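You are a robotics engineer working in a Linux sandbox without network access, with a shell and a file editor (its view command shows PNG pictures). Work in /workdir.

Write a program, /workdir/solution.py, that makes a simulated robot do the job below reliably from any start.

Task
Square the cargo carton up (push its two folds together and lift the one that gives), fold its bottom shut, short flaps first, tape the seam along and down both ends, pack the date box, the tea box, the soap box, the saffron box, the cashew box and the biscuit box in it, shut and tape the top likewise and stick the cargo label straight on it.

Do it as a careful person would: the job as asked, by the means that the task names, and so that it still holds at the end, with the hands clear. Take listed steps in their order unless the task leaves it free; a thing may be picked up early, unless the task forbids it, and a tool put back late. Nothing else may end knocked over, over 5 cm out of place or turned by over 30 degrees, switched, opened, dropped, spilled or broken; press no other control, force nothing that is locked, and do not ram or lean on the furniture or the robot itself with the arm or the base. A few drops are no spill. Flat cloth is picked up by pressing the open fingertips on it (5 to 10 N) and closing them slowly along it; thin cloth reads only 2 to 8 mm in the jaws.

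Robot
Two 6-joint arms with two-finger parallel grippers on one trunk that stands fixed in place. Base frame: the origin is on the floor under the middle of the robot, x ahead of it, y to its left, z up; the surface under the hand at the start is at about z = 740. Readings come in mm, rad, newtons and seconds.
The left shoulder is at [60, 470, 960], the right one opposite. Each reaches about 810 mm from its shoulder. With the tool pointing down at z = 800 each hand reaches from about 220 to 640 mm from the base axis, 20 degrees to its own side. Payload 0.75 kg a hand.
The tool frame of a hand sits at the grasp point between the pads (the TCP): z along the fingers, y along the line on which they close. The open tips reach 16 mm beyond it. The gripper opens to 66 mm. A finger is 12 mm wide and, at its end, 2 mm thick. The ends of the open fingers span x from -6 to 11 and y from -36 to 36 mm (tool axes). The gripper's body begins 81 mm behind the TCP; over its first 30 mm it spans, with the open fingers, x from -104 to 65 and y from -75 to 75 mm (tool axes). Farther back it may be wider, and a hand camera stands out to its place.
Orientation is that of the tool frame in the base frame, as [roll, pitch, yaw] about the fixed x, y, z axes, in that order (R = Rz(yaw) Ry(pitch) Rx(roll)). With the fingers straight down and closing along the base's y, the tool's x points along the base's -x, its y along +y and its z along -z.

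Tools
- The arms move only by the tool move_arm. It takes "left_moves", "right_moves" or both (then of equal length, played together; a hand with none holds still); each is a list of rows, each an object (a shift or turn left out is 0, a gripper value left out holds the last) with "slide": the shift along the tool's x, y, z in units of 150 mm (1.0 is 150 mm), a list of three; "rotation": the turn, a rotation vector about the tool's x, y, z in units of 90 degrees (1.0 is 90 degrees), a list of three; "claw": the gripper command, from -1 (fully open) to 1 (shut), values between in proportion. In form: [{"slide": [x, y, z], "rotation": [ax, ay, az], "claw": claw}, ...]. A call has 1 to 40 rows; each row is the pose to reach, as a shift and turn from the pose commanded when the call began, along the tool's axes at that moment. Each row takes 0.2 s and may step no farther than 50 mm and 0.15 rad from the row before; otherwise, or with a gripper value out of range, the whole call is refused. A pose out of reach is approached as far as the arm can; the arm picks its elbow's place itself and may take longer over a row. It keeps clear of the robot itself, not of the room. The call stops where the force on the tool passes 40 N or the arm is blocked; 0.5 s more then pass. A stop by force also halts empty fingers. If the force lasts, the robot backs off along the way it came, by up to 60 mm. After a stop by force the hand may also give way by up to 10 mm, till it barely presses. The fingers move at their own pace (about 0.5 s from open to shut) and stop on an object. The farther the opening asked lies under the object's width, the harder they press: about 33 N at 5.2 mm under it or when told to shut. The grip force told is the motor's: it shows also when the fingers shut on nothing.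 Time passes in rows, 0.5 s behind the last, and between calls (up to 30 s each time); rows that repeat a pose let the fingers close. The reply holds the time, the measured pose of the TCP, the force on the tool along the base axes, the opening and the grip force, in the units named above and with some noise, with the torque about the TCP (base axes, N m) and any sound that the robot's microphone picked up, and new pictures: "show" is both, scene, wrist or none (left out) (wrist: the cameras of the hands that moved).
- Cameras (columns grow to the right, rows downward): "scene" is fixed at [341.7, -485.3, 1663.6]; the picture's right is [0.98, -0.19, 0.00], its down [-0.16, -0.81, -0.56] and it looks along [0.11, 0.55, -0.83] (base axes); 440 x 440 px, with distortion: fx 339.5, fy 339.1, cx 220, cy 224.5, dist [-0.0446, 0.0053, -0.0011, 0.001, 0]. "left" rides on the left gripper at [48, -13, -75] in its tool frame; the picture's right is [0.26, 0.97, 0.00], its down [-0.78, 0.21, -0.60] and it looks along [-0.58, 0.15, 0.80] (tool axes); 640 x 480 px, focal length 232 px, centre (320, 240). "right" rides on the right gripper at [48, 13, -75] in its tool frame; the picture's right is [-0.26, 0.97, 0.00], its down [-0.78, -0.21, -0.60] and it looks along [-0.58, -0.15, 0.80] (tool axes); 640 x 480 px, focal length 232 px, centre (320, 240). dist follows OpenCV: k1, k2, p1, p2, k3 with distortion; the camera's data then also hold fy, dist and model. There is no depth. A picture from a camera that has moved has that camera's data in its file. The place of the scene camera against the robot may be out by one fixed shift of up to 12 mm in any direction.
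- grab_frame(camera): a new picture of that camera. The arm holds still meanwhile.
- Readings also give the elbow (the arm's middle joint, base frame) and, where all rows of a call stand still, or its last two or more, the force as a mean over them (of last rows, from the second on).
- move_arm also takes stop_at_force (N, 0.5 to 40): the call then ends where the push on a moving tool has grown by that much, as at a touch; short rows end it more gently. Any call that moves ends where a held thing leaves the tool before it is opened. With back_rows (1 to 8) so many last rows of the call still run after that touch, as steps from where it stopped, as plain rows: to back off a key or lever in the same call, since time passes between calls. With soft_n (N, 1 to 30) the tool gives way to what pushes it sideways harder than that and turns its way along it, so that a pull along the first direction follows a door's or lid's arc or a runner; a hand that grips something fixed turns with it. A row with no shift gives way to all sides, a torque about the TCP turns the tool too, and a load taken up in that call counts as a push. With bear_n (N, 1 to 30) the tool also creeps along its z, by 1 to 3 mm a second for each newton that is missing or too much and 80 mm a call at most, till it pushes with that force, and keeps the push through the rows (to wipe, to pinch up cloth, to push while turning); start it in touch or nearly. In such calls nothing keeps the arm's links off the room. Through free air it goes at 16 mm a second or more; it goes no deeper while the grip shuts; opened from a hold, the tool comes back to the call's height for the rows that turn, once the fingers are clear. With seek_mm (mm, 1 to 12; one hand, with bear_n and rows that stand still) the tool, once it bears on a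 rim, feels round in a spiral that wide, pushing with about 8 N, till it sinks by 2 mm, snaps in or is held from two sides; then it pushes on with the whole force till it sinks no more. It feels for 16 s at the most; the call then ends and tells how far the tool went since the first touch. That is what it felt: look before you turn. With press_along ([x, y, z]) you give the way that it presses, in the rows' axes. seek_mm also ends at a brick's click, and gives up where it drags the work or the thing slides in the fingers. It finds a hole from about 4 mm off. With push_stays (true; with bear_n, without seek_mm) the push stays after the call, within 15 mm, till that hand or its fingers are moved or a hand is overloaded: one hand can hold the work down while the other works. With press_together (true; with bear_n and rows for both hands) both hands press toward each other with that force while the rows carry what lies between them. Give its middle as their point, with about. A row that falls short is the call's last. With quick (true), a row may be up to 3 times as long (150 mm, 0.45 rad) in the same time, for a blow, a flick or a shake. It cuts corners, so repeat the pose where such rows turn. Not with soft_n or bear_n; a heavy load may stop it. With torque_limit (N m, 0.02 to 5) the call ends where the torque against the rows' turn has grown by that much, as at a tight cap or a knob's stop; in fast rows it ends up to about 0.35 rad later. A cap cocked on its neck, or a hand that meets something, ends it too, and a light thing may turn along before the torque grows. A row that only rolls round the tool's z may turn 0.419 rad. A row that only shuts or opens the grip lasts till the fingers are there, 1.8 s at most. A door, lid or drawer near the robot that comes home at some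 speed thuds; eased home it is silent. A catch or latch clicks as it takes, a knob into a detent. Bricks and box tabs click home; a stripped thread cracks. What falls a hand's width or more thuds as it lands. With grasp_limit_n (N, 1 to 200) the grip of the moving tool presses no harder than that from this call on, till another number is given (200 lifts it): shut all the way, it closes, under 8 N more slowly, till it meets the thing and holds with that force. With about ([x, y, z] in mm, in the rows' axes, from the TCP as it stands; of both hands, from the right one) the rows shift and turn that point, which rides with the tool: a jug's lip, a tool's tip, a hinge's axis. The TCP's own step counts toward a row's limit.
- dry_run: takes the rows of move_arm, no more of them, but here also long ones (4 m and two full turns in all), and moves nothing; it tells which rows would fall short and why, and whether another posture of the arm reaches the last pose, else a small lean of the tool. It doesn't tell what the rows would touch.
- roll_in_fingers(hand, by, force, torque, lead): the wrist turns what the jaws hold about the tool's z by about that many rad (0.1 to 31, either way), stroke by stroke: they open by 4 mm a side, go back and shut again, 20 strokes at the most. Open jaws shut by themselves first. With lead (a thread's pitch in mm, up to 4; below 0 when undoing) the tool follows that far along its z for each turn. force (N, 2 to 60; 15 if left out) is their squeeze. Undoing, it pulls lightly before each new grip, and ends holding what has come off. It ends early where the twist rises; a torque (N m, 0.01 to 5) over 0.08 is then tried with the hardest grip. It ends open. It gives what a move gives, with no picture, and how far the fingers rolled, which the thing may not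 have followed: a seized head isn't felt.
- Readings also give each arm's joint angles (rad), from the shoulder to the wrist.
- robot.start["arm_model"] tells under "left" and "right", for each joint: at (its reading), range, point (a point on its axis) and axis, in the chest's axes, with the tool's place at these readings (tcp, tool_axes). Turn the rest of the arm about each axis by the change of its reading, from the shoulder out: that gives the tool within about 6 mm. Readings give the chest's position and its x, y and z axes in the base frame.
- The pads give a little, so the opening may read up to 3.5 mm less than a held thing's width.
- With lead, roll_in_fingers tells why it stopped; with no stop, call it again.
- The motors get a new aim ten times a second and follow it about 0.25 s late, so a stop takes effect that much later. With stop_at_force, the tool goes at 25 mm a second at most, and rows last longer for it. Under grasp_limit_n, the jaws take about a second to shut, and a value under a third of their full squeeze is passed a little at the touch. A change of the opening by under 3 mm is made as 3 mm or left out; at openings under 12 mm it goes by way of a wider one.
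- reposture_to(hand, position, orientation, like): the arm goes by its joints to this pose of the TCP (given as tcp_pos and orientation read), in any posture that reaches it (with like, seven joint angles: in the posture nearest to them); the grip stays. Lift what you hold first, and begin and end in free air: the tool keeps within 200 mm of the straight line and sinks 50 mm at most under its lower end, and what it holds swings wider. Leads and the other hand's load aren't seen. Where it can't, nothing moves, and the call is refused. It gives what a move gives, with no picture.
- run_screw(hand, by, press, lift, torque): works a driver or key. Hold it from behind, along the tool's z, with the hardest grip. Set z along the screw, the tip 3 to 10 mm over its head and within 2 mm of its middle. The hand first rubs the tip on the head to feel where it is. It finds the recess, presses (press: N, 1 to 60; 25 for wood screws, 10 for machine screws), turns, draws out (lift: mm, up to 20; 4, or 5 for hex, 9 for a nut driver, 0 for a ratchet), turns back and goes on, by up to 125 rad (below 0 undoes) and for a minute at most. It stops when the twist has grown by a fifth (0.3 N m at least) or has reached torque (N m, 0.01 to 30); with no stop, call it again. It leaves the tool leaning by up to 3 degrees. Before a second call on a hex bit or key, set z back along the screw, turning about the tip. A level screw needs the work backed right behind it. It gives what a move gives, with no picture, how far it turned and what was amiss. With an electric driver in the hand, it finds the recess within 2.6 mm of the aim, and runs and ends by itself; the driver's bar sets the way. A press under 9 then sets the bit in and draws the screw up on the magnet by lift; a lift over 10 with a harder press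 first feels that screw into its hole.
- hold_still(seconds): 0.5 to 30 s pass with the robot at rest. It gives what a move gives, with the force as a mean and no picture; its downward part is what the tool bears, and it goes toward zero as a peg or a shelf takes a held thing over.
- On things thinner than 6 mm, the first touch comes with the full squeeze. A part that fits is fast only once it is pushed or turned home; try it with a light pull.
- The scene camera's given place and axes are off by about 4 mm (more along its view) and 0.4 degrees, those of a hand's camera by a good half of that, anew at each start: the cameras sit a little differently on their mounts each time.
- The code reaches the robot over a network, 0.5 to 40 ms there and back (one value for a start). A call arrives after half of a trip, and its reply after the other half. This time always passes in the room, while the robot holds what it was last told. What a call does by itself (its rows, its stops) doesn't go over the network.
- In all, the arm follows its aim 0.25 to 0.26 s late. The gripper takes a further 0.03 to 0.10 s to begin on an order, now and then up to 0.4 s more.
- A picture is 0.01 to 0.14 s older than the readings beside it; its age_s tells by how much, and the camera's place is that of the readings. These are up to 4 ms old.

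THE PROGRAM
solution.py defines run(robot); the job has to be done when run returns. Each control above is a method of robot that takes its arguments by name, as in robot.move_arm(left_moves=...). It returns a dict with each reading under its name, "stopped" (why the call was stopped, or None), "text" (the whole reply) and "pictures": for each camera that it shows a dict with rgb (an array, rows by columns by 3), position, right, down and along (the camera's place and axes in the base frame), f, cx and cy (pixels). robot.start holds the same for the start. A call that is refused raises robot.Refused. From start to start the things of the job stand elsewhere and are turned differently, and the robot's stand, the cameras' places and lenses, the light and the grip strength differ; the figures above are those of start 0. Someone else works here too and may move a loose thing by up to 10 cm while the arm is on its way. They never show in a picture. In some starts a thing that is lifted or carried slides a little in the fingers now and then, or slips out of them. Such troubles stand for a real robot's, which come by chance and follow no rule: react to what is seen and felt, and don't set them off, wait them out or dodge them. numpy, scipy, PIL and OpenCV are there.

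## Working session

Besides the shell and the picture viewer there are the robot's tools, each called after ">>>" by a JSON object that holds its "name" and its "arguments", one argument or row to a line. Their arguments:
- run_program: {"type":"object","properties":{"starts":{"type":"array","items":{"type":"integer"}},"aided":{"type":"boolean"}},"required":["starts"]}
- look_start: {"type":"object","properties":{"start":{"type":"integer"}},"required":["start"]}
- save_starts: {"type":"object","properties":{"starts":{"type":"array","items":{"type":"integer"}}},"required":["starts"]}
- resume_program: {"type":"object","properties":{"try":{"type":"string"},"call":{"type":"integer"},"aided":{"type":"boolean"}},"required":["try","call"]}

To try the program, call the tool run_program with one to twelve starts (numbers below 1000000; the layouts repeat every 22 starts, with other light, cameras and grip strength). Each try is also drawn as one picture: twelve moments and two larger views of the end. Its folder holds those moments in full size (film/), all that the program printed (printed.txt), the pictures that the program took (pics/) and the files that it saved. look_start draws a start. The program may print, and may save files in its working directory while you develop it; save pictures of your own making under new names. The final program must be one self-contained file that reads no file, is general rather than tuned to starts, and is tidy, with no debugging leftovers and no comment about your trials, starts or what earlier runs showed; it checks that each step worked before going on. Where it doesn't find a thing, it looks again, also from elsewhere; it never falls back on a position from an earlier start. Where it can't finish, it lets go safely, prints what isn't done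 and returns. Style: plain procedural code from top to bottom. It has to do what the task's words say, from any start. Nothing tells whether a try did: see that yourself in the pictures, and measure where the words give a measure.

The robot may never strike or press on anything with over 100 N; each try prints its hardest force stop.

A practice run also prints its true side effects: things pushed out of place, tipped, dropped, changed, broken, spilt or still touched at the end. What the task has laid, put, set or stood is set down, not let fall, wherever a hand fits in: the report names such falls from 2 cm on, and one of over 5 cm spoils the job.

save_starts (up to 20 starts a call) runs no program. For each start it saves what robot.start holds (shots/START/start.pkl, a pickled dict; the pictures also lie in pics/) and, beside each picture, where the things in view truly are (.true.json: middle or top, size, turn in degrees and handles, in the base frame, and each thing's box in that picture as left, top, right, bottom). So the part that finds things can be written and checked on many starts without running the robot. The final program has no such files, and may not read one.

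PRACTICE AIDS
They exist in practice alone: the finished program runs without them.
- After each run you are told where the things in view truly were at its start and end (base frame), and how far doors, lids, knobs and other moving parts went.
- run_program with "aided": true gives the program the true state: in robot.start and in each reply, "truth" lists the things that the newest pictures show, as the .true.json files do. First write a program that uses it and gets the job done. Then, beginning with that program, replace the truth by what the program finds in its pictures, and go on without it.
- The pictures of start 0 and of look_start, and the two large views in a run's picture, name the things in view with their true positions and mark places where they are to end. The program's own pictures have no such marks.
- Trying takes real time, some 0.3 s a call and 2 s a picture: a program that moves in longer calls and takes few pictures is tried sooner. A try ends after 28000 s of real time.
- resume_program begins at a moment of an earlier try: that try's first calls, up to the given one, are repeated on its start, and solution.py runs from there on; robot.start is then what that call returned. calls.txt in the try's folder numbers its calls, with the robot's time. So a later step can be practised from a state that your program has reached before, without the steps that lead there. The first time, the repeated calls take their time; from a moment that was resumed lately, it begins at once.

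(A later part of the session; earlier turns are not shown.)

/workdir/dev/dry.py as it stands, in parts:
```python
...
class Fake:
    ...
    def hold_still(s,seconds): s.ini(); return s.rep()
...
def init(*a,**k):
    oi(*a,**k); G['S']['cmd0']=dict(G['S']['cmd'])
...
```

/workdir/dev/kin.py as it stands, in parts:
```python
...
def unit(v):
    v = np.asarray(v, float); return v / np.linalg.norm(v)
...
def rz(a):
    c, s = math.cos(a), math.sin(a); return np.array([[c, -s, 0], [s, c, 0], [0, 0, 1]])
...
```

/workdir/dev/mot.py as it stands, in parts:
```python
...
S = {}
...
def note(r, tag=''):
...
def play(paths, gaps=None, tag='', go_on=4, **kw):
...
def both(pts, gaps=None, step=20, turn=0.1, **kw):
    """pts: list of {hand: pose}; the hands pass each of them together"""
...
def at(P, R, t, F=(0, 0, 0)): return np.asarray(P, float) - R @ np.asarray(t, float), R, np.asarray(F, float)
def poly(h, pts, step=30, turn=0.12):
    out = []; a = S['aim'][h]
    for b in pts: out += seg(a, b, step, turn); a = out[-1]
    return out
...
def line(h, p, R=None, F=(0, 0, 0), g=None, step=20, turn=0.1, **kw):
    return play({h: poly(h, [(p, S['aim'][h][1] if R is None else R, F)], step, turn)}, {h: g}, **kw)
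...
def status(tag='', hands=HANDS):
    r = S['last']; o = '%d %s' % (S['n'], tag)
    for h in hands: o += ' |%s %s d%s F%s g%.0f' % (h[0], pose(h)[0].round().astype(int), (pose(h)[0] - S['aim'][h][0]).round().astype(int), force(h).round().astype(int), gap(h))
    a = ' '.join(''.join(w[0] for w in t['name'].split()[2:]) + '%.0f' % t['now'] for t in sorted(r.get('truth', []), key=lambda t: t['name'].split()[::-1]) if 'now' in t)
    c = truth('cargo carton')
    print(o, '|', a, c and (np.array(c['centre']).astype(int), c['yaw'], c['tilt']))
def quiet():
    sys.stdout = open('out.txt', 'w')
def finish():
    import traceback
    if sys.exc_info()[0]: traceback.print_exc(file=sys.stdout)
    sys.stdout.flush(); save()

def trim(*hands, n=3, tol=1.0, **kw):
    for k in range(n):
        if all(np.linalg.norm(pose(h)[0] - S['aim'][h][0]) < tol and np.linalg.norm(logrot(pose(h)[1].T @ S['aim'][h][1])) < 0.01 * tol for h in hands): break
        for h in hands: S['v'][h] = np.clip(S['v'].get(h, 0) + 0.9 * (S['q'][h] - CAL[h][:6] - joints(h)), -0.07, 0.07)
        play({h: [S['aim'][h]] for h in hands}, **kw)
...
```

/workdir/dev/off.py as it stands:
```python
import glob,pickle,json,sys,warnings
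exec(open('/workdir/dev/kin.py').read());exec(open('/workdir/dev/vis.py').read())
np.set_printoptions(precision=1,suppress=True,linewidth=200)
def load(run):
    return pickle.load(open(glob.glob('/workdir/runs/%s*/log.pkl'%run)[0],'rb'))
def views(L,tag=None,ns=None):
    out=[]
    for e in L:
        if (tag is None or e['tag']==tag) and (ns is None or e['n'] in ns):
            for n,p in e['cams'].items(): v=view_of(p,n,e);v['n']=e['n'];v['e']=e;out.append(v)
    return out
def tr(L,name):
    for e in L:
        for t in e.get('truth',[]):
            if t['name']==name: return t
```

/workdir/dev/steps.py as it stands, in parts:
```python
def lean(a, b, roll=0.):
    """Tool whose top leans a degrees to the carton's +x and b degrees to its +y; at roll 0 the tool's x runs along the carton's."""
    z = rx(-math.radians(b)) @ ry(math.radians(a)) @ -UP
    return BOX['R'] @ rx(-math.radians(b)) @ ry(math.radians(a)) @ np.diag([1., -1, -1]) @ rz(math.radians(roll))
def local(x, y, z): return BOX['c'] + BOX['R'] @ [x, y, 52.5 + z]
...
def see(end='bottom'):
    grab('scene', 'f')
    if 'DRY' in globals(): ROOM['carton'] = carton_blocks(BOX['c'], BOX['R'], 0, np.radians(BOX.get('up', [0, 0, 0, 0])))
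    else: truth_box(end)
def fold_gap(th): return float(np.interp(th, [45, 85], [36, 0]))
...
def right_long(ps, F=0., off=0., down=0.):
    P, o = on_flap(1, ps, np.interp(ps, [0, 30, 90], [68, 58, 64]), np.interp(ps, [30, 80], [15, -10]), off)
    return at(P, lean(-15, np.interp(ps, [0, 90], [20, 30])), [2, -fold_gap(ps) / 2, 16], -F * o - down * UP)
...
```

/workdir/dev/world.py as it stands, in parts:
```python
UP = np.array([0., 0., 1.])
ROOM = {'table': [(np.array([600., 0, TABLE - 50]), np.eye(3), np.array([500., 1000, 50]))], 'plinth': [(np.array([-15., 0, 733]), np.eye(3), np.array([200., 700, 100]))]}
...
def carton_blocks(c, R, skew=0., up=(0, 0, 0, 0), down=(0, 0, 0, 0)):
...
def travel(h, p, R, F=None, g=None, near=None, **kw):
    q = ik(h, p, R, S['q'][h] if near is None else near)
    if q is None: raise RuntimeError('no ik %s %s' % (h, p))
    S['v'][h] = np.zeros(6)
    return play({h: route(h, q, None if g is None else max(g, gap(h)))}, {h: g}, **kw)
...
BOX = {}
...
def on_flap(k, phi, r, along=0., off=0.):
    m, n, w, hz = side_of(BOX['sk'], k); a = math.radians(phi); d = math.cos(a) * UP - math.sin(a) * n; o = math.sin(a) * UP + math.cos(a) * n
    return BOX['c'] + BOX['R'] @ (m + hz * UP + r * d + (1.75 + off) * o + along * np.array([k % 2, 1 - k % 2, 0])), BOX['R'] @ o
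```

```bash
cd /workdir/dev; cat world.py gun.py steps.py; cat e29.py; cat mk.sh o.sh
```

```text
UP = np.array([0., 0., 1.])
ROOM = {'table': [(np.array([600., 0, TABLE - 50]), np.eye(3), np.array([500., 1000, 50]))], 'plinth': [(np.array([-15., 0, 733]), np.eye(3), np.array([200., 700, 100]))]}
def side_of(skew, k):
    """Wall k (0, 2: ends; 1, 3: long) in the carton's frame: middle of the card, outward way, half length, half height."""
    s = 1 if k < 2 else -1
    if k % 2: n, m = np.array([0., s, 0]), s * 85 * np.array([math.sin(skew), math.cos(skew), 0])
    else: n, m = s * np.array([math.cos(skew), -math.sin(skew), 0]), np.array([s * 120., 0, 0])
    return m + 1.75 * n, n, (85, 120)[k % 2], (46.8, 50.8)[k % 2]
def carton_blocks(c, R, skew=0., up=(0, 0, 0, 0), down=(0, 0, 0, 0)):
    out = []
    for k in range(4):
        m, n, w, hz = side_of(skew, k); t = np.cross(UP, n)
        out.append((c + R @ m, R @ np.column_stack([n, t, UP]), np.array([1.75, w + 1.5, hz])))
        for s, a in ((1, up[k]), (-1, down[k])):
            d = s * math.cos(a) * UP - math.sin(a) * n
            out.append((c + R @ (m + s * hz * UP + 43 * d), R @ np.column_stack([np.cross(t, d), t, d]), np.array([1.75, w - 2, 43])))
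    return out
def balls(h, q, opening):
    e, w, p, R = chain(h, q); g = opening / 2
    tool = [(0, y, -95, 23) for y in (-58, -29, 0, 29, 58)] + [(52, 13 * SIDE[h], -84, 21), (-68, 0, -102, 26), (-95, 0, -108, 28), (0, 0, -130, 34), (0, 0, -165, 34), (0, 0, -200, 36)]
    tool += [(x, s * (g + y), z, r) for s in (-1, 1) for x, y, z, r in ((2, 1, 11, 6), (2, 3, -4, 9), (1, 5, -22, 13), (8, 9, -44, 14), (-7, 9, -44, 14), (13, 12, -66, 16), (-13, 12, -66, 16))]
    tool = np.array(tool, float)
    return np.vstack([p + tool[:, :3] @ R.T, e + np.outer(np.linspace(0, 0.88, 8), w - e)]), np.r_[tool[:, 3], np.full(8, 38.)]
def distances(P, blocks):
    c, R, s = (np.array(x) for x in zip(*blocks))
    d = np.abs(np.einsum('nbi,bij->nbj', P[:, None] - c, R)) - s
    return np.linalg.norm(np.maximum(d, 0), axis=2) + np.minimum(d.max(2), 0)
def clearance(h, q, opening=None, without=()):
    P, r = balls(h, q, gap(h) if opening is None else opening); o = HANDS[h == 'left']
    if h in HELD:
        p, R = fk(h, q); P, r = np.vstack([P, p + HELD[h][:, :3] @ R.T]), np.r_[r, HELD[h][:, 3]]
    Q, s = balls(o, S['q'][o], gap(o))
    if o in HELD:
        p, R = fk(o, S['q'][o]); Q, s = np.vstack([Q, p + HELD[o][:, :3] @ R.T]), np.r_[s, HELD[o][:, 3]]
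    a = (distances(P, [b for k, v in ROOM.items() if k not in without for b in v]).min(1) - r).min()
    return min(a, (np.linalg.norm(P[:, None] - Q, axis=2) - r[:, None] - s).min() - 10)
HELD = {}
WEIGHT = np.array([1.5, 1.5, 1.2, 0.5, 0.7, 0.3])
def cross_wrist(h, q0, q1):
    b0, b1 = q0[4] - CAL[h][4], q1[4] - CAL[h][4]
    if b0 * b1 > 0: return [q1]
    a, b = (q0 + (q1 - q0) * np.clip((b0 - np.sign(b0) * e) / (b0 - b1), 0, 1) for e in (0.17, -0.17))
    u, v = max(abs(b0) - 0.17, 1e-6), max(abs(b1) - 0.17, 1e-6)
    a[[3, 5]] = b[[3, 5]] = (q0 + (q1 - q0) * u / (u + v))[[3, 5]]
    m = (a + b) / 2; m[4] = CAL[h][4]; e = np.sign(b0) * 0.06 * np.eye(6)[4]
    return [a, m + e, m - e, b, q1]
def route(h, q1, opening=None, margin=30):
    q0 = S['q'][h]; rng = np.random.default_rng(0); ends = clearance(h, q0, opening), clearance(h, q1, opening); best = None
    for k in range(400):
        spread = min(0.15 + k / 150, 1.0)
        via = [] if k == 0 else [np.clip(q0 + (q1 - q0) * f + rng.normal(size=6) * spread * [0.4, 0.3, 0.4, 0.6, 0.5, 0.5] - [0, 0.4 * spread, 0, 0, 0, 0], LIMITS[:, 0] + 0.15, LIMITS[:, 1] - 0.15) for f in ((0.5,), (0.15, 0.85), (0.1,), (0.9,))[k % 4]]
        if any(abs(q[4] - CAL[h][4]) < 0.25 or q[2] < 0.5 or q[2] > 2.6 for q in via): continue
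        way = [q0]
        for q in via + [q1]: way += cross_wrist(h, way[-1], q)
        path = [x for a, b in zip(way, way[1:]) for x in jline(h, a, b)]; worst = 0
        for x in path:
            near = [np.abs((x[3] - q) * WEIGHT).sum() * 50 for q in (q0, q1)]
            worst = min(worst, clearance(h, x[3], opening) - min(margin, ends[0] - 3 + near[0], ends[1] - 3 + near[1]))
            if best and worst * 10 - len(path) < best[0]: break
        else: best = (worst * 10 - len(path), path, worst)
        if best[2] == 0 and (k == 0 or k > 30): break
    if best[2] < 0: print('route', h, 'short by %.0f' % -best[2], np.round(ends))
    return best[1]
def travel(h, p, R, F=None, g=None, near=None, **kw):
    q = ik(h, p, R, S['q'][h] if near is None else near)
    if q is None: raise RuntimeError('no ik %s %s' % (h, p))
    S['v'][h] = np.zeros(6)
    return play({h: route(h, q, None if g is None else max(g, gap(h)))}, {h: g}, **kw)
def truth_carton(up='bottom'):
    """standing carton from the truth: centre, axes, skew, upper flap angles"""
    T = {}
    for e in LOG + [S['last']]: T.update({t['name']: t for t in e.get('truth', [])})
    c = T['cargo carton']; yaw = math.radians(c['yaw']); th = math.radians([T[n]['now'] for n in T if n.endswith(('left wall', 'right wall'))][0])
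    return T
BOX = {}
def from_truth(R0, end='bottom'):
    T = {}
    for e in LOG[-6:] + [S['last']]: T.update({t['name'][13:]: t for t in e.get('truth', []) if t['name'].startswith('cargo carton')})
    a = math.radians(T['']['yaw']); th = [T[n]['now'] if 'back' not in n else 180 - T[n]['now'] for n in T if n.endswith('wall')][0]
    a += math.pi * round(wrap(math.atan2(R0[1, 0], R0[0, 0]) - a) / math.pi); B = rz(a); sk = math.radians(90 - th) * (1 if end == 'bottom' else -1)
    o = np.array(T['']['centre']); k = 1 if (o - BOX['c']) @ B[:, 1] > 0 else 3
    BOX.update(c=o - B @ side_of(sk, k)[0], R=B, sk=sk); ROOM['carton'] = carton_blocks(BOX['c'], B, sk, np.radians(BOX.get('up', [0, 0, 0, 0])))
    print('carton', BOX['c'], '%.1f %.1f' % (math.degrees(a), math.degrees(sk)))
def on_flap(k, phi, r, along=0., off=0.):
    m, n, w, hz = side_of(BOX['sk'], k); a = math.radians(phi); d = math.cos(a) * UP - math.sin(a) * n; o = math.sin(a) * UP + math.cos(a) * n
    return BOX['c'] + BOX['R'] @ (m + hz * UP + r * d + (1.75 + off) * o + along * np.array([k % 2, 1 - k % 2, 0])), BOX['R'] @ o
def gs(tag=''):
    g=truth('red tape gun'); r=S['last']
    ex=[t for t in r.get('truth',[]) if 'tape' in t['name'] and 'gun' not in t['name']]
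    ro=pose('right')[0]+pose('right')[1]@GUN['p'] if GUN else 0
    print(S['n'],tag,'roller',np.round(ro),'d',(pose('right')[0]-S['aim']['right'][0]).round(1),'F',force('right'),'gap',gap('right'),g and (g['centre'],g['yaw'],g['tilt'],g['handles']),ex)
def gun_pose(P,az,phi,F=(0,0,0)):
    t=rz(math.radians(az))[:,0]; z=np.array([0,0,1.]); f=math.radians(phi)
    h=math.cos(f)*t+math.sin(f)*z; u=-math.sin(f)*t+math.cos(f)*z
    G=np.column_stack([-h,u,np.cross(-h,u)]); R=G@GUN['R'].T
    return at(P,R,GUN['p'],F)
def gun_balls(): HELD['right']=np.array([np.r_[GUN['p']+GUN['R']@(np.array(x[:3])-[230.4,-35,0]),x[3]] for x in ((230,-35,0,28),(200,-10,0,35),(125,26,0,60),(40,0,0,20),(-50,0,0,20))])
def lane(s,phi,F,off=0,y=0):
    """s: along the tape; 0 = far top edge, negative down the far wall; corners take 19 mm"""
    c,B=BOX['c'],BOX['R']; az=math.degrees(math.atan2(B[1,0],B[0,0])); L=247; q=19
    if s<0: P,a=[-123.5,y,52.5+s],-90
    elif s<q: P,a=[-123.5,y,52.5],-90+90*s/q
    elif s<q+L: P,a=[-123.5+s-q,y,52.5],0
    elif s<2*q+L: P,a=[123.5,y,52.5],90*(s-q-L)/q
    else: P,a=[123.5,y,52.5-(s-2*q-L)],90
    n=B@[math.sin(math.radians(a)),0,math.cos(math.radians(a))]
    return gun_pose(c+B@P+(12+off)*n,az,phi,-F*n)
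def names(): return sorted(set(t['name'] for t in S['last'].get('truth',[]) if not t['name'].endswith(('flap','wall','box'))))
def gp(x,z,phi,fx=0,fz=0,y=0):
    c,B=BOX['c'],BOX['R']; return gun_pose(c+B@[x,y,52.5+z],math.degrees(math.atan2(B[1,0],B[0,0])),phi,B@[fx,0,fz])
def gst(tag=''):
    p,R=pose('right'); c,B=BOX['c'],BOX['R']; ro=B.T@(p+R@GUN['p']-c)-[0,0,52.5]; G=B.T@R@GUN['R']; g=truth('red tape gun'); k=truth('cargo carton'); t=''
    if g:
        gx=unit(np.array(g['centre'])-g['handles'][0]); t='handle %s'%(B.T@(np.array(g['handles'][0])-(p+R@(GUN['p']-GUN['R']@[230.4,-35,0])))).round()
    print(S['n'],tag,'roller',ro.round(),'phi %.0f lean %.0f'%(math.degrees(math.atan2(-G[2,0],-G[0,0])),math.degrees(-G[1,0])),'F',(B.T@force('right')).round(),'gap',gap('right'),t,k and (k['centre'],k['yaw'],k['tilt']),' '.join(''.join(w[0] for w in t['name'].split()[2:]) + '%.0f' % t['now'] for t in S['last'].get('truth', []) if 'flap' in t['name']))
def gm(*pts,step=6,tag='g',cam=True):
    play({'right':poly('right',[gp(*p) for p in pts],step)},show='scene',tag=tag); gst(str(pts[-1]))
    if cam: grab('left',tag)
def peek(h,eye,target,tag='g'):
    best=None
    for roll in range(-180,180,15):
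        p,R=aim_cam(h,eye,target,roll); q=ik(h,p,R,S['q'][h])
        if q is None or abs(q[4])<0.3 or np.abs(q[3:]).max()>2.9: continue
        cl=clearance(h,q)
        if cl<12: continue
        s=np.abs((q-S['q'][h])*WEIGHT).sum()
        if best is None or s<best[0]: best=(s,p,R)
    if best is None: print('no peek',eye); return
    travel(h,*best[1:]); return grab(h,tag)
def lean(a, b, roll=0.):
    """Tool whose top leans a degrees to the carton's +x and b degrees to its +y; at roll 0 the tool's x runs along the carton's."""
    z = rx(-math.radians(b)) @ ry(math.radians(a)) @ -UP
    return BOX['R'] @ rx(-math.radians(b)) @ ry(math.radians(a)) @ np.diag([1., -1, -1]) @ rz(math.radians(roll))
def local(x, y, z): return BOX['c'] + BOX['R'] @ [x, y, 52.5 + z]
def truth_box(end='bottom'):
    T = {}
    for e in LOG[-4:] + [S['last']]: T.update({t['name'][13:]: t for t in e.get('truth', []) if t['name'].startswith('cargo carton')})
    w = [n for n in T if n.endswith('wall')][0]; th = T[w]['now'] if 'back' not in w else 180 - T[w]['now']
    sk = math.radians(90 - th) * (1 if end == 'bottom' else -1); ins = T.get('inside'); ref = T.get('') or T.get('back wall')
    a = math.radians((T.get('') or ins)['yaw']); a += math.pi * round(wrap(math.atan2(BOX['R'][1, 0], BOX['R'][0, 0]) - a) / math.pi); B = rz(a)
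    o = np.array(ref['centre']); k = 1 if (o - BOX['c']) @ B[:, 1] > 0 else 3
    BOX.update(c=o - B @ side_of(sk, k)[0], R=B, sk=sk); ROOM['carton'] = carton_blocks(BOX['c'], B, sk, np.radians(BOX.get('up', [0, 0, 0, 0])))
    print('carton', BOX['c'], '%.1f %.1f' % (math.degrees(a), math.degrees(sk)))
def see(end='bottom'):
    grab('scene', 'f')
    if 'DRY' in globals(): ROOM['carton'] = carton_blocks(BOX['c'], BOX['R'], 0, np.radians(BOX.get('up', [0, 0, 0, 0])))
    else: truth_box(end)
def fold_gap(th): return float(np.interp(th, [45, 85], [36, 0]))
def near_tip(th, F=0., off=0.):
    P, o = on_flap(0, th, np.interp(th, [50, 90], [60, 54]), 0, off)
    return at(P, rz(-BOX['sk']) @ lean(np.interp(th, [0, 70], [30, 45]), -10, np.interp(th, [40, 95], [90, 10])), [2, -fold_gap(th) / 2, 16], -F * o)
def far_tip(th, F=0., off=0.):
    P, o = on_flap(2, th, np.interp(th, [50, 90], [60, 44]), np.interp(th, [40, 90], [0, -8]), off)
    return at(P, rz(-BOX['sk']) @ lean(np.interp(th, [0, 50, 90], [-20, -30, -40]), 20, np.interp(th, [35, 85], [-90, 0])), [2, -fold_gap(th) / 2, 16], -F * o)
def straddle(x, y, z, lam, w, F=0.): return at(local(x, y, z), lean(42, lam), [2, -w / 2, 16], [0, 0, -F])
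def right_long(ps, F=0., off=0., down=0.):
    P, o = on_flap(1, ps, np.interp(ps, [0, 30, 90], [68, 58, 64]), np.interp(ps, [30, 80], [15, -10]), off)
    return at(P, lean(-15, np.interp(ps, [0, 90], [20, 30])), [2, -fold_gap(ps) / 2, 16], -F * o - down * UP)
def left_long(ps, F=0., off=0.):
    P, o = on_flap(3, ps, 66, 55, off); return at(P, lean(25, -35, 55), [-2, 0, 16], -F * o)
def close_flaps():
    for h, (p, R, F) in (('left', near_tip(0, off=15)), ('right', far_tip(0, off=15))): travel(h, p + [0, 0, 42], R, g=36)
    trim('left', 'right', n=1)
    both([{'left': near_tip(0, 0, 15), 'right': far_tip(0, 0, 15)}], step=12)
    trim('left', 'right', n=1, show='both', tag='f'); status(); sk = BOX['sk']
    both([{'left': near_tip(0, 0, 3), 'right': far_tip(0, 0, 3)}], step=8)
    for ths in (range(0, 15, 2), range(16, 31, 3), range(32, 61, 4), range(64, 101, 4)):
        path = {h: [] for h in HANDS}
        for th in ths:
            BOX['sk'] = sk * np.interp(th, [4, 28], [1, 0]); path['left'].append(near_tip(th, min(th / 2, 8))); path['right'].append(far_tip(th, min(th / 2, 8)))
        play(path, {h: [fold_gap(th) for th in ths] for h in HANDS}, show='both', tag='f'); status('%d' % th)
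def close_long():
    p, R, F = S['aim']['left']
    play({'left': poly('left', [(p + [0, 0, 25], R), (local(105, 0, 90), R), straddle(135, -60, 75, 0, 44)], 12)}, {'left': 44}); BOX['up'] = [50, 0, 95, 0]; see()
    line('left', *straddle(135, -64, 70, 0, 44)); trim('left', n=1, show='both', tag='f'); status('over')
    play({'left': poly('left', [straddle(92, -64, 40, 0, 44), straddle(86, -66, 15, 0, 44, 8), straddle(84, -68, -10, 0, 44, 10)], 6)}, show='both', tag='f'); status('down')
    for lams in (range(0, 25, 4), range(28, 51, 4)):
        ws = [np.interp(l, [0, 20, 48], [36, 20, 10]) for l in lams]
        play({'left': [straddle(84, np.interp(l, [0, 20], [-71, -80]), np.interp(l, [20, 48], [-10, -7]), l, w, 11) for l, w in zip(lams, ws)]}, {'left': ws}, show='both', tag='f'); status('%d' % lams[-1])
    p, R, F = S['aim']['right']; q = right_long(0, off=15)
    play({'right': poly('right', [(p + [0, 0, 15], R), (p - R[:, 2] * 30 + [0, 0, 80], R), (q[0] + [0, 0, 40], q[1])], 15)}, {'right': 36}); BOX['up'] = [90, 0, 90, 45]; see()
    q = right_long(0, off=15); play({'right': poly('right', [(q[0] + [0, 0, 40], q[1]), q], 12)}); trim('right', n=1, show='both', tag='f'); status('at')
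    line('right', *right_long(0, 0, 3))
    for pss in (range(0, 41, 3), range(42, 91, 4)):
        play({'right': [right_long(ps, np.interp(ps, [0, 14, 78, 90], [0, 9, 9, 20]), 0, np.interp(ps, [0, 14, 40, 70], [0, 6, 6, 0])) for ps in pss]}, {'right': [fold_gap(ps) for ps in pss]}, show='both', tag='f'); status('%d' % pss[-1])
    p, R, F = S['aim']['left']
    play({'left': poly('left', [(p + [0, 0, 8], R), (p - R[:, 2] * 50 + BOX['R'] @ [40, 0, 10], R)], 8)}, {'left': 30}); BOX['up'] = [90, 90, 90, 25]; see(); status('out')
    travel('left', *left_long(20, off=25), g=0); trim('left', n=1)
    for a, b in ((20, 50), (60, 90)):
        play({'left': poly('left', [left_long(ps, min(ps / 5 - 3, 10)) for ps in np.linspace(a, b, 4)], 6)}, show='both', tag='f'); status('%d' % b)
    grip('left', 0, 25)
    both([{'left': left_long(ps, 0, 6), 'right': right_long(ps, 0, 6)} for ps in (80, 60, 40)] + [{'left': left_long(40, 0, 40), 'right': right_long(40, 0, 50)}], step=10, show='both', tag='f'); status('free')
def run(robot):
    init(robot,('052',52)); quiet()
    try:
        BOX.update(c=np.array([391.7,-34.9,876.]),R=rz(math.radians(144)),sk=0.,up=[95,0,95,0]); ROOM['carton']=carton_blocks(BOX['c'],BOX['R'],0,np.radians(BOX['up']))
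        close_long()
    finally: finish()
#!/bin/bash
cd /workdir; cat dev/kin.py dev/vis.py dev/mot.py dev/world.py dev/gun.py dev/steps.py "$@" > solution.py
#!/bin/bash
d=$(ls -d /workdir/runs/* | sort | tail -1); cat $d/out.txt | cut -c1-${1:-330}
```

```bash
cd /workdir/dev; cat dry.py; cat up.py | head -50; cat e21.py | head -40; cat e23.py | head -40
```

```text
import runpy,sys,pickle,glob,os,copy
import numpy as np
os.makedirs('/tmp/dry',exist_ok=True); os.chdir('/tmp/dry')
M=runpy.run_path('/workdir/solution.py'); G=M['run'].__globals__
G['DRY']=1; G['quiet']=lambda:None; G['save']=lambda:None
class Ref(Exception): pass
class Fake:
    Refused=Ref
    def __init__(s):
        s.start=pickle.load(open('/workdir/shots/%s/start.pkl'%(sys.argv[1] if len(sys.argv)>1 else 0),'rb')); s.cur=None; s.worst={}
        s.start['truth']=[t for f in glob.glob('/workdir/shots/%s/pics/*.true.json'%(sys.argv[1] if len(sys.argv)>1 else 0)) for t in __import__('json').load(open(f))['things']]
    def ini(s):
        if s.cur is None:
            s.r={k:v for k,v in G['S']['last'].items() if k in('truth',) or k.startswith(('left_','right_','clock'))}
            s.cur={h:G['S']['cmd0'][h] for h in G['HANDS']}; s.q={h:G['joints'](h) for h in G['HANDS']}
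    def put(s,h,p,R):
        q=G['ik'](h,p,R,s.q[h])
        if q is None: print('DRY unreachable',h,p); return
        d=np.abs(q-s.q[h]).max()
        if d>0.45: print('DRY jump',h,np.degrees(s.q[h]).round(),np.degrees(q).round())
        s.q[h]=q; s.r[h+'_tcp_pos']=list(p); s.r[h+'_orientation']=list(G['Rot'].from_matrix(R).as_euler('xyz')); s.r[h+'_joint angles']=list(np.insert(q,2,0))
    def rep(s): return dict(s.r,stopped=None,text='',pictures={})
    def move_arm(s,**k):
        s.ini(); hs=[h for h in G['HANDS'] if h+'_moves' in k]; st={h:s.cur[h] for h in hs}; m={h:9 for h in hs}; arms=999; room={h:(999,'') for h in hs}; far={h:0 for h in hs}
        for i in range(len(k[hs[0]+'_moves'])):
            for h in hs:
                row=k[h+'_moves'][i]; p0,R0=st[h]; pp,RR=s.cur[h]
                p=p0+R0@np.array(row['slide'])*150; R=R0@G['rotvec'](np.array(row['rotation'])*np.pi/2)
                if np.linalg.norm(p-pp)>50 or np.linalg.norm(G['logrot'](RR.T@R))>0.15: print('DRY long row',h,G['S']['n'],np.linalg.norm(p-pp),np.linalg.norm(G['logrot'](RR.T@R)))
                s.put(h,p,R); m[h]=min(m[h],abs(s.q[h][4])); s.cur[h]=(p,R); far[h]=max(far[h],np.linalg.norm(p-R[:,2]*G['HAND']-G['SHOULDER'][h]))
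                if 'claw' in row: s.r[h+'_finger_gap']=(1-row['claw'])*33
            B={h:G['balls'](h,s.q[h]+G['CAL'][h][:6],s.r[h+'_finger_gap']) for h in G['HANDS']}
            for h in G['HELD']:
                p,R=G['fk'](h,s.q[h]+G['CAL'][h][:6]); B[h]=(np.vstack([B[h][0],p+G['HELD'][h][:,:3]@R.T]),np.r_[B[h][1],G['HELD'][h][:,3]])
            (P,r),(Q,t)=B.values(); arms=min(arms,(np.linalg.norm(P[:,None]-Q,axis=2)-r[:,None]-t).min())
            for h in hs:
                ix=np.r_[0:11,25:33]
                for n,bl in G['ROOM'].items(): room[h]=min(room[h],((G['distances'](B[h][0][ix],bl).min(1)-B[h][1][ix]).min(),n))
        for h in hs:
            if '-v' in sys.argv or m[h]<0.15 or arms<15: print('  dry',G['S']['n']+1,h[0],len(k[h+'_moves']),np.degrees(s.q[h]).round().astype(int),'q4 %.0f far %.0f arms %.0f body %.0f %s'%(np.degrees(m[h]),far[h],arms,*room[h]))
        return s.rep()
    def reposture_to(s,hand,position,orientation,like):
        s.ini(); s.q[hand]=np.delete(like,2); s.cur[hand]=(np.array(position),G['rpy'](orientation)); s.put(hand,*s.cur[hand]); print('  dry swing',hand,np.degrees(s.q[hand]).round()); return s.rep()
    def grab_frame(s,camera): s.ini(); return {'pictures':{},'truth':s.r.get('truth',[])}
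    def hold_still(s,seconds): s.ini(); return s.rep()
oi=G['init']
def init(*a,**k):
    oi(*a,**k); G['S']['cmd0']=dict(G['S']['cmd'])
G['init']=init
if 'from_truth' in G:
    oft=G['from_truth']; seen=[]
    def ft(R0,*a,**k):
        if not seen: seen.append(1); return oft(R0,*a,**k)
        G['BOX'].update(R=R0,sk=0.); G['ROOM']['carton']=G['carton_blocks'](G['BOX']['c'],R0,0.,np.radians(G['BOX'].get('up',[0,0,0,0])))
    G['from_truth']=ft
if '-v' not in sys.argv:
    for f in ('status','gs'): G[f]=lambda *a,**k:None
M['run'](Fake())
import sys
exec(open('/workdir/dev/off.py').read())
from PIL import Image, ImageDraw
# usage: up.py run cols cams[:tags] x,y,z|truthname width_mm [ns] : upright crops round a point
run=sorted(glob.glob('/workdir/runs/*'),key=lambda s:int(s.split('/')[-1].split('_')[0]))[-1] if sys.argv[1]=='-' else glob.glob('/workdir/runs/%s*'%sys.argv[1])[0]
L=pickle.load(open(run+'/log.pkl','rb'));cols=int(sys.argv[2]);cams,_,tag=sys.argv[3].partition(':');w=float(sys.argv[5]);ns=eval('['+sys.argv[6]+']') if len(sys.argv)>6 else None
ims=[];N=int(min(480,1500/cols))
for e in L:
    if (ns and e['n'] not in ns) or (tag and not any(e['tag'].startswith(t) for t in tag.split(','))): continue
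    for c,p in e['cams'].items():
        if cams!='all' and c not in cams.split(','): continue
        CAL.update(e['cal']); v=view_of(p,c,e); T=np.array(eval(sys.argv[4]),float); eye=camera(v)[0]
        z=unit(T-eye); x=unit(np.cross(z,[0,0,1]) if abs(z[2])<0.95 else np.cross(z,[1,0,0])); y=np.cross(z,x)
        a,b=np.meshgrid(np.linspace(-w/2,w/2,N),np.linspace(-w*0.4,w*0.4,int(N*0.8)))
        im=Image.fromarray(sample(v['rgb'],project(v,T+a[...,None]*x+b[...,None]*y)).astype(np.uint8))
        ImageDraw.Draw(im).text((3,3),'%d %s %s'%(e['n'],c[0],e['tag']),fill=(255,255,0));ims.append(im)
w,h=ims[0].size
W=Image.new('RGB',(w*cols,h*((len(ims)+cols-1)//cols)))
for k,i in enumerate(ims):W.paste(i,(k%cols*w,k//cols*h))
W.save('/workdir/v.png');print(run,len(ims),W.size)
def run(robot):
    init(robot,('038',156)); quiet()
    try:
        BOX.update(c=np.array([395.5,38.5,876.]),up=[90,90,90,90]); from_truth(rz(2.7)); gun_balls()
        gm((-135.5,0,85,6,0,6)); gm((-133,32,85,0,0,6)); gm((-108,32,85,0,0,6),(-108,12,85,0,0,6),(-108,12,85,0,-6,6))
        gm((-60,12,85,0,-6,6)); gm((-10,12,87,0,-6,6)); gm((20,12,90,0,-6,6))
    finally: finish()
def run(robot):
    init(robot,('040',178)); quiet()
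    try:
        BOX.update(c=np.array([397,44,876.]),up=[90,90,90,90],R=rz(math.radians(158)),sk=-0.036); ROOM['carton']=carton_blocks(BOX['c'],BOX['R'],0,np.radians(BOX['up'])); gun_balls()
        c,B=BOX['c'],BOX['R']
        gm((183,10,104,0,0,4)); gm((183,-15,104,0,0,4)); gm((183,-25,104,0,0,4)); gm((183,-33,104,0,0,4)); gm((183,-40,104,0,0,4))
        gm((190,-20,107,0,0,4),(190,40,115,0,0,4))
        travel('right',*gp(0,120,90,0,0,250))
        grab('left','g')
        peek('left',c+B@[215,-90,110],c+B@[120,0,30])
    finally: finish()
```

```bash
cd /workdir/dev; cat vis.py; cat off.py; cat ../runs/053*/out.txt | cut -c1-260
```

```text
import cv2
from scipy.optimize import least_squares
TABLE = 740.0
CAL = {'left': np.zeros(12), 'right': np.zeros(12), 'scene': np.zeros(6)}
CAST = dict.fromkeys(CAL, (0.0, 0.0))
def view_of(pic, name, reply):
    v = {'name': name, 'rgb': pic['rgb'], 'p': np.array(pic['position'], float), 'R': np.column_stack([pic['right'], pic['down'], pic['along']]),
         'f': np.array([pic['f'], pic.get('fy', pic['f'])]), 'c': np.array([pic['cx'], pic['cy']]) - 0.5, 'dist': np.array(pic.get('dist', np.zeros(5)), float)}
    if name != 'scene': v['q'] = np.delete(np.array(reply[name + '_joint angles'], float), 2)
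    a = cv2.GaussianBlur(pic['rgb'].astype(np.float32), (0, 0), 0.7) + 6
    v['rg'], v['gb'], v['lum'] = np.log(a[..., 0] / a[..., 1]), np.log(a[..., 1] / a[..., 2]), a.max(2) - 6
    v['a'] = a
    rg, gb = v['rg'][::4, ::4], v['gb'][::4, ::4]
    m = (rg < -0.08) & (rg > -0.4) & (gb > -0.05) & (gb < 0.3) & (v['lum'][::4, ::4] > 60)
    if m.sum() > 400: CAST[name] = np.median(rg[m]) + 0.2, np.median(gb[m]) - 0.13
    v['rg'] -= CAST[name][0]; v['gb'] -= CAST[name][1]
    return v
def true_pose(h, q, p, R, cal=None):
    cal = CAL[h] if cal is None else cal
    p0, R0 = fk(h, q); p1, R1 = fk(h, q + cal[:6]); D = R1 @ R0.T
    return p1 + D @ (p - p0), D @ R
def camera(v, cal=None):
    cal = (cal or CAL)[v['name']]
    p, R = (v['p'], v['R']) if v['name'] == 'scene' else true_pose(v['name'], v['q'], v['p'], v['R'], cal)
    return p + R @ cal[-6:-3], R @ rotvec(cal[-3:])
def project(v, P, cam=None):
    p, R = cam or camera(v); c = (np.asarray(P, float) - p) @ R
    z = np.maximum(c[..., 2], 1e-3); x, y = c[..., 0] / z, c[..., 1] / z
    k1, k2, p1, p2, k3 = v['dist']
    if k1 or k2:
        r = np.minimum(x * x + y * y, 2.0); g = 1 + r * (k1 + r * (k2 + r * k3))
        x, y = x * g + 2 * p1 * x * y + p2 * (r + 2 * x * x), y * g + p1 * (r + 2 * y * y) + 2 * p2 * x * y
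    return np.where(c[..., 2:] > 15, np.stack([x, y], -1) * v['f'] + v['c'], -1e4)
def sample(img, uv, fill=0.0):
    uv = np.asarray(uv, np.float32); s = uv.shape[:-1]; uv = uv.reshape(-1, 2); n = len(uv)
    uv = np.vstack([uv, np.zeros((-n % 256 or 256, 2), np.float32)]).reshape(-1, 256, 2)
    out = cv2.remap(img.astype(np.float32, copy=False), uv[..., 0], uv[..., 1], cv2.INTER_LINEAR, borderMode=cv2.BORDER_CONSTANT, borderValue=[fill] * 4)
    return out.reshape((-1,) + img.shape[2:])[:n].reshape(s + img.shape[2:])
def ramp(x, a, b): return np.clip((x - a) / (b - a), 0, 1)
def brown(v):
    if 'brown' not in v:
        v['brown'] = ramp(v['rg'], 0.04, 0.11) * ramp(v['rg'], 0.5, 0.4) * ramp(v['gb'], 0.16, 0.23) * ramp(v['lum'], 15, 30)
    return v['brown']
def green(v):
    if 'green' not in v:
        v['green'] = ramp(v['rg'], -0.06, -0.12) * ramp(v['rg'], -0.45, -0.35) * ramp(v['gb'], -0.02, 0.04) * ramp(v['gb'], 0.32, 0.25) * ramp(v['lum'], 20, 35)
    return v['green']
# a block is (centre, axes, half sizes)
def outline(blocks, eye, gap=8.0):
    """Points (block, place in block, edge way, outward way) on the outline of the blocks as seen from eye."""
    out = []
    for b, (c, R, s) in enumerate(blocks):
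        e = (eye - c) @ R
        for k in range(3):
            i, j = (k + 1) % 3, (k + 2) % 3
            if s[k] < 4: continue
            for si in (-1, 1):
                for sj in (-1, 1):
                    if (si * e[i] > s[i]) == (sj * e[j] > s[j]): continue
                    n = max(2, int(2 * s[k] / gap)); L = np.zeros((n, 10)); L[:, 0] = b
                    L[:, 1 + k] = (np.arange(n) + 0.5) / n * 2 - 1; L[:, 1 + i] = si; L[:, 1 + j] = sj
                    L[:, 4 + k] = 1; L[:, 7 + i] = si; L[:, 7 + j] = sj; out.append(L)
    return np.vstack(out)
def on_blocks(blocks, L, shift=0):
    b = L[:, 0].astype(int); c, R, s = (np.array(x)[b] for x in zip(*blocks))
    return c + np.einsum('nij,nj->ni', R, L[:, 1:4] * s + shift)
def hits(blocks, eye, P):
    """How far along eye->P (1 at P) the first block lies."""
    t = np.full(len(P), np.inf)
    for c, R, s in blocks:
        e = (eye - c) @ R; d = (P - eye) @ R; d = np.where(np.abs(d) < 1e-9, 1e-9, d)
        a, b = (-s - e) / d, (s - e) / d; lo, hi = np.minimum(a, b).max(1), np.maximum(a, b).min(1)
        t = np.where((lo < hi) & (lo > 0), np.minimum(t, lo), t)
    return t
def find_edges(v, cam, blocks, inside, outside, reach, gap=8.0):
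    L = outline(blocks, cam[0], gap); P = on_blocks(blocks, L)
    L = L[np.isinf(hits(blocks, cam[0], on_blocks(blocks, L, L[:, 7:10] * 2.5)))]
    if not len(L): return L, np.zeros((0, 2)), np.zeros((0, 2))
    u = project(v, on_blocks(blocks, L), cam); t = project(v, on_blocks(blocks, L, L[:, 4:7]), cam) - u
    n = t[:, ::-1] * [1, -1] / (np.linalg.norm(t, axis=1, keepdims=True) + 1e-9)
    n *= np.sign(((project(v, on_blocks(blocks, L, L[:, 7:10]), cam) - u) * n).sum(1))[:, None]
    d = np.arange(-reach - 5, reach + 5.1, 1.0); uv = u[:, None] + d[None, :, None] * n[:, None]
    a, b = sample(inside, uv), sample(outside, uv); m = len(d) - 10
    score = np.minimum(sum(a[:, k:k + m] for k in (1, 2, 3)), sum(b[:, k:k + m] for k in (7, 8, 9))) / 3
    k = np.argmax(score - 0.15 * np.abs(d[5:-5]) / reach, 1); ok = score[np.arange(len(k)), k] > 0.7
    L, n, u = L[ok], n[ok], (u + n * d[5 + k][:, None])[ok]
    if len(L):
        d = np.arange(-4.5, 4.6, 0.5); c = sample(v['a'], u[:, None] + d[None, :, None] * n[:, None])
        way = c[:, -3:].mean(1) - c[:, :3].mean(1)
        g = np.maximum(np.einsum('nkc,nc->nk', np.diff(c, axis=1), way), 0) ** 3
        u = u + n * ((g * (d[1:] - 0.25)).sum(1) / (g.sum(1) + 1e-9))[:, None]
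    return L, n, u
def fit_outline(views, model, x0, sigma, masks, reaches, cameras=None, gap=8.0):
    """Fit the blocks model(x) to the outlines in the views; returns x and the misses in pixels per view."""
    x0 = np.array(x0, float); sigma = np.array(sigma, float); z = np.zeros(len(x0))
    cameras = cameras or (lambda x, fixed=[camera(v) for v in views]: fixed)
    for reach in reaches:
        x = x0 + z * sigma
        found = [find_edges(v, c, model(x), *masks(v), reach, gap) for v, c in zip(views, cameras(x))]
        def misses(z):
            x = x0 + z * sigma; blocks = model(x)
            return [((project(v, on_blocks(blocks, L), c) - u) * n).sum(1) if len(L) else np.zeros(0) for v, c, (L, n, u) in zip(views, cameras(x), found)]
        def cost(z):
            r = np.concatenate(misses(z)) / (0.15 * reach + 0.3)
            return np.r_[np.sign(r) * np.sqrt(np.log1p(r * r)) * 0.5, z]
        z = least_squares(cost, z, max_nfev=12).x
    return x0 + z * sigma, misses(z)
def flat_blocks(x):
    R = rz(x[2]); o = np.array([x[0], x[1], TABLE]); out = []
    for y, z, w, d, a in ((0, 2, 120, 137, 0), (-205, 5.5, 85, 133, -0.035), (35, 8.5, 85, 133, -0.035), (-170, 11.7, 120, 137, 0)):
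        out.append((o + R @ [0, y, z], R @ rx(a), np.array([d, w - 1.5, 1.75])))
    return out
def guess_flat(views):
    gx, gy = np.meshgrid(np.arange(0, 900, 5.), np.arange(-500, 500, 5.), indexing='ij'); P = np.stack([gx, gy, gx * 0 + TABLE + 10], -1)
    vote = sum(sample(brown(v) - green(v), project(v, P)) for v in views).astype(np.float32); best = (-1e9,)
    k = np.stack(np.meshgrid(np.arange(-55, 56) * 5., np.arange(-55, 56) * 5., indexing='ij'), -1)
    for a in np.radians(np.arange(-50, 51, 2)):
        l = np.abs(k @ rz(a)[:2, :2]); K = 2.0 * ((l[..., 0] < 135) & (l[..., 1] < 205)) - ((l[..., 0] < 155) & (l[..., 1] < 225))
        s = cv2.filter2D(vote, -1, K.astype(np.float32), borderType=cv2.BORDER_CONSTANT); i = np.unravel_index(np.argmax(s), s.shape)
        if s[i] > best[0]: best = (s[i], np.r_[P[i][:2] + rz(a)[:2, 1] * 85, a])
    return best[1]
CAL_SIGMA = np.r_[np.radians([2, 1.5, 1.5, 4, 4, 4]), 1.5, 1.5, 1.5, np.radians([.2, .2, .2])]
def calibrate(views, x, loose=30):
    def cal(x): return {'left': x[3:15], 'right': x[15:27], 'scene': x[27:33]}
    sigma = np.r_[loose, loose, 0.1, CAL_SIGMA, CAL_SIGMA, 7, 7, 7, np.radians([.3, .3, .3])]
    x, miss = fit_outline(views, flat_blocks, np.r_[x, np.zeros(30)], sigma, lambda v: (brown(v), green(v)), (40, 25, 10, 4, 3), lambda x: [camera(v, cal(x)) for v in views], 12.0)
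    CAL.update(cal(x))
    return x[:3], miss
import glob,pickle,json,sys,warnings
exec(open('/workdir/dev/kin.py').read());exec(open('/workdir/dev/vis.py').read())
np.set_printoptions(precision=1,suppress=True,linewidth=200)
def load(run):
    return pickle.load(open(glob.glob('/workdir/runs/%s*/log.pkl'%run)[0],'rb'))
def views(L,tag=None,ns=None):
    out=[]
    for e in L:
        if (tag is None or e['tag']==tag) and (ns is None or e['n'] in ns):
            for n,p in e['cams'].items(): v=view_of(p,n,e);v['n']=e['n'];v['e']=e;out.append(v)
    return out
def tr(L,name):
    for e in L:
        for t in e.get('truth',[]):
            if t['name']==name: return t
carton [391.7 -34.9 876. ] -216.0 2.3
56 over |l [ 326  120 1010] d[ 1  1 -1] F[ 2 -3  0] g44 |r [460 -80 924] d[-6  5 -3] F[-3  0  4] g0 | bbf-1 fbf-1 lbf62 rbf108 rtf-0 bw92 rw88 (array([ 338, -103,  876]), -36.0, 90)
57 down |l [369  97 929] d[ 0  4 -2] F[ 2 -2  5] g44 |r [460 -81 924] d[-6  4 -4] F[-2  0  4] g0 | bbf-1 fbf-1 lbf114 rbf108 bw92 lw88 rw88 (array([ 338, -103,  876]), -36.0, 90)
58 24 |l [365  93 929] d[-1  6 -5] F[-1  3  8] g17 |r [460 -81 923] d[-6  4 -4] F[-1  0  4] g0 | bbf10 fbf-1 lbf117 rbf108 bw91 lw89 rw89 (array([ 342, -102,  876]), -36.0, 90)
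59 48 |l [358  82 934] d[-2  3  0] F[-3  4 14] g8 |r [460 -82 923] d[-5  4 -4] F[-1  0  2] g0 | bbf40 fbf-1 lbf109 rbf109 bw92 lw88 rw88 (array([ 344, -102,  876]), -35.0, 90)
carton [399.2 -34.2 876. ] 147.0 2.4
63 at |l [359  79 935] d[-1  0  1] F[-3  2 13] g8 |r [ 337 -104 1014] d[-1  0 -1] F[-1  0  0] g36 | bbf40 fbf-1 lbf96 rbf89 ltf-0 bw92 lw88 (array([ 349, -105,  876]), -33.0, 90)
65 39 |l [368  89 934] d[8 9 0] F[-1  8 15] g8 |r [370 -70 983] d[  0  -6 -12] F[-7 -8 11] g37 | bbf40 fbf30 lbf96 rbf89 ltf-0 bw92 lw88 (array([362, -95, 876]), -32.0, 90)
66 f !! stopped in row 11 (right hand): the force on the tool passed its limit at 50 N (the readings are from after the stop); the commanded pose is now the measured one []
66 90 |l [383 108 932] d[24 28 -2] F[0 2 3] g9 |r [382 -61 989] d[0 0 0] F[-3 -6  7] g29 | bbf41 fbf15 lbf95 rbf89 ltf-0 bw92 lw88 (array([381, -75, 873]), -30.0, 90)
67  !! stopped in row 17 (right hand): the held thing left the tool; the commanded pose is now the measured one []
carton [367.9 -91.5 870. ] 149.0 1.1
69 out |l [284  98 973] d[1 0 5] F[ 0 -1  1] g30 |r [381 -60 987] d[-1  1 -2] F[0 0 0] g4 | bbf20 fbf-4 lbf80 rbf86 ltf-0 bw91 lw89 (array([414, -18, 870]), -31.0, 69)
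72 50 |l [357  -8 988] d[18 12 13] F[ 2 12 16] g0 |r [383 -66 982] d[ 1 -5 -7] F[-4 -8  5] g6 | bbf27 fbf7 lbf81 rbf87 bw92 lw88 rw88 (array([409, -32, 861]), -30.0, 68)
73 90 |l [359 -16 930] d[28 18 -3] F[ 6  6 13] g0 |r [384 -69 981] d[ 2 -8 -8] F[-3 -7  0] g5 | bbf68 fbf4 lbf88 rbf89 ftf10 bw92 lw88 (array([412, -31, 861]), -29.0, 68)
75 free |l [348   8 991] d[-11  -6 -18] F[ 0 -3 -2] g0 |r [ 322 -150 1016] d[-1  6 -4] F[ 4  4 -1] g5 | bbf-2 fbf-17 lbf67 rbf65 ltf0 bw88 lw92 (array([ 343, -134,  892]), -35.0, 91)
```

```bash
cd /workdir/dev; python3 - <<'E'
s=open('steps.py').read()
i=s.index('def right_long'); j=s.index('def close_flaps')
s=s[:i]+'''def right_long(ps, F=0., off=0., down=0.):
    P, o = on_flap(1, ps, np.interp(ps, [0, 30, 90], [68, 58, 62]), -10, off)
    return at(P, lean(-12, np.interp(ps, [0, 90], [18, 30])), [2, -fold_gap(ps) / 2, 16], -F * o - down * UP)
def hook(ps, F=0., off=0.):
    P, o = on_flap(3, ps, 62, -45, off)
    return at(P, lean(-12, 4), [2, 20, 16], -F * unit(o + 1.2 * UP))
def corner(ps, F=0., off=0., side=0.):
    P, o = on_flap(3, ps, 54, 35, off)
    return at(P, lean(12, -30), [2, -33, 16], -F * unit(o + UP) + side * BOX['R'][:, 1])
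'''+s[j:]
i=s.index("    p, R, F = S['aim']['right']; q = right_long(0, off=15)")
s=s[:i]+'''    close_rest()
def close_rest():
    p, R, F = S['aim']['right']; q = hook(42, off=14)
    play({'right': poly('right', [(p + [0, 0, 15], R), (local(-75, 10, 100), q[1]), (q[0] + [0, 0, 45], q[1])], 15)}, {'right': 40}); BOX['up'] = [90, 0, 90, 42]; see()
    line('right', *hook(42, off=14), step=10); trim('right', n=1, show='both', tag='f'); status('at')
    play({'right': poly('right', [hook(42), hook(44, 9)], 5)}, show='both', tag='f'); status('hooked')
    p, R, F = S['aim']['left']
    play({'left': poly('left', [(p + [0, 0, 3], R), (p + BOX['R'] @ [70, 0, 15], R), (p + BOX['R'] @ [90, -30, 70], R)], 8)}, {'left': 26}, show='both', tag='f'); status('out')
    play({'right': [hook(ps, np.interp(ps, [44, 80, 90], [9, 9, 14])) for ps in range(46, 91, 4)] + [hook(90, 14)] * 4}, show='both', tag='f'); status('90')
    BOX['up'] = [90, 0, 90, 90]; q = corner(55, off=25); travel('left', q[0] + [0, -0, 30], q[1], g=66); 
    S['last'] = S['robot'].hold_still(seconds=8); note(S['last'])
    play({'right': poly('right', [hook(ps, 3) for ps in (80, 65, 55)] + [hook(45, 0, 25), (local(-45, 40, 125), lean(-12, 15))], 12)}); BOX['up'] = [90, 0, 90, 55]; see(); status('free')
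    q = right_long(0, off=15)
    both([{'left': corner(55, off=12), 'right': (q[0] + [0, 0, 40], q[1])}, {'right': q}], {'right': 36}); trim('left', 'right', n=1, show='both', tag='f'); status('at')
    play({'left': poly('left', [corner(55), corner(60, 9), corner(75, 10), corner(90, 12), corner(90, 20)], 6)}, show='both', tag='f'); status('corner')
    line('right', *right_long(0, 0, 3))
    for pss in (range(0, 41, 3), range(42, 91, 4)):
        Fs = [np.interp(ps, [0, 14, 78, 90], [0, 9, 9, 16]) for ps in pss]
        play({'right': [right_long(ps, F, 0, np.interp(ps, [0, 14, 40, 70], [0, 4, 4, 0])) for ps, F in zip(pss, Fs)], 'left': [corner(90, 20, 0, F * math.cos(math.radians(ps))) for ps, F in zip(pss, Fs)]}, {'right': [fold_gap(ps) for ps in pss]}, show='both', tag='f'); status('%d' % pss[-1])
    S['last'] = S['robot'].hold_still(seconds=12); note(S['last'])
    both([{'left': corner(ps, 3), 'right': right_long(ps, 3)} for ps in (80, 65, 55)] + [{'left': corner(45, 0, 40), 'right': right_long(45, 0, 40)}], step=10, show='both', tag='f'); status('free')
'''
open('steps.py','w').write(s)
E
cat > e30.py <<'E'
def run(robot):
    init(robot,('053',59)); quiet()
    try:
        BOX.update(c=np.array([394.7,-34.9,876.]),R=rz(math.radians(145)),sk=0.,up=[95,0,95,42]); ROOM['carton']=carton_blocks(BOX['c'],BOX['R'],0,np.radians(BOX['up']))
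        close_rest()
    finally: finish()
E
./mk.sh dev/e30.py; python3 dry.py 18 -v 2>&1 | grep -v '^[0-9]' | cut -c1-200
```

```text
Traceback (most recent call last):
  File "/workdir/solution.py", line 558, in run
    close_rest()
    ~~~~~~~~~~^^
  File "/workdir/solution.py", line 536, in close_rest
    play({'right': poly('right', [(p + [0, 0, 15], R), (local(-75, 10, 100), q[1]), (q[0] + [0, 0, 45], q[1])], 15)}, {'right': 40}); BOX['up'] = [90, 0, 90, 42]; see()
    ~~~~^^^^^^^^^^^^^^^^^^^^^^^^^^^^^^^^^^^^^^^^^^^^^^^^^^^^^^^^^^^^^^^^^^^^^^^^^^^^^^^^^^^^^^^^^^^^^^^^^^^^^^^^^^^^^^^^^^^^^^^^^^^^
  File "/workdir/solution.py", line 237, in play
    if q is None: raise RuntimeError('UNREACHABLE %s %s %d %s' % (h, tag, i, aim[0]))
                  ^^^^^^^^^^^^^^^^^^^^^^^^^^^^^^^^^^^^^^^^^^^^^^^^^^^^^^^^^^^^^^^^^^^
RuntimeError: UNREACHABLE right  10 [ 451.9  -73.2 1031.9]
Traceback (most recent call last):
  File "/workdir/dev/dry.py", line 58, in <module>
    M['run'](Fake())
    ~~~~~~~~^^^^^^^^
  File "/workdir/solution.py", line 558, in run
    close_rest()
    ~~~~~~~~~~^^
  File "/workdir/solution.py", line 536, in close_rest
    play({'right': poly('right', [(p + [0, 0, 15], R), (local(-75, 10, 100), q[1]), (q[0] + [0, 0, 45], q[1])], 15)}, {'right': 40}); BOX['up'] = [90, 0, 90, 42]; see()
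    ~~~~^^^^^^^^^^^^^^^^^^^^^^^^^^^^^^^^^^^^^^^^^^^^^^^^^^^^^^^^^^^^^^^^^^^^^^^^^^^^^^^^^^^^^^^^^^^^^^^^^^^^^^^^^^^^^^^^^^^^^^^^^^^^
  File "/workdir/solution.py", line 237, in play
    if q is None: raise RuntimeError('UNREACHABLE %s %s %d %s' % (h, tag, i, aim[0]))
                  ^^^^^^^^^^^^^^^^^^^^^^^^^^^^^^^^^^^^^^^^^^^^^^^^^^^^^^^^^^^^^^^^^^^
RuntimeError: UNREACHABLE right  10 [ 451.9  -73.2 1031.9]
```

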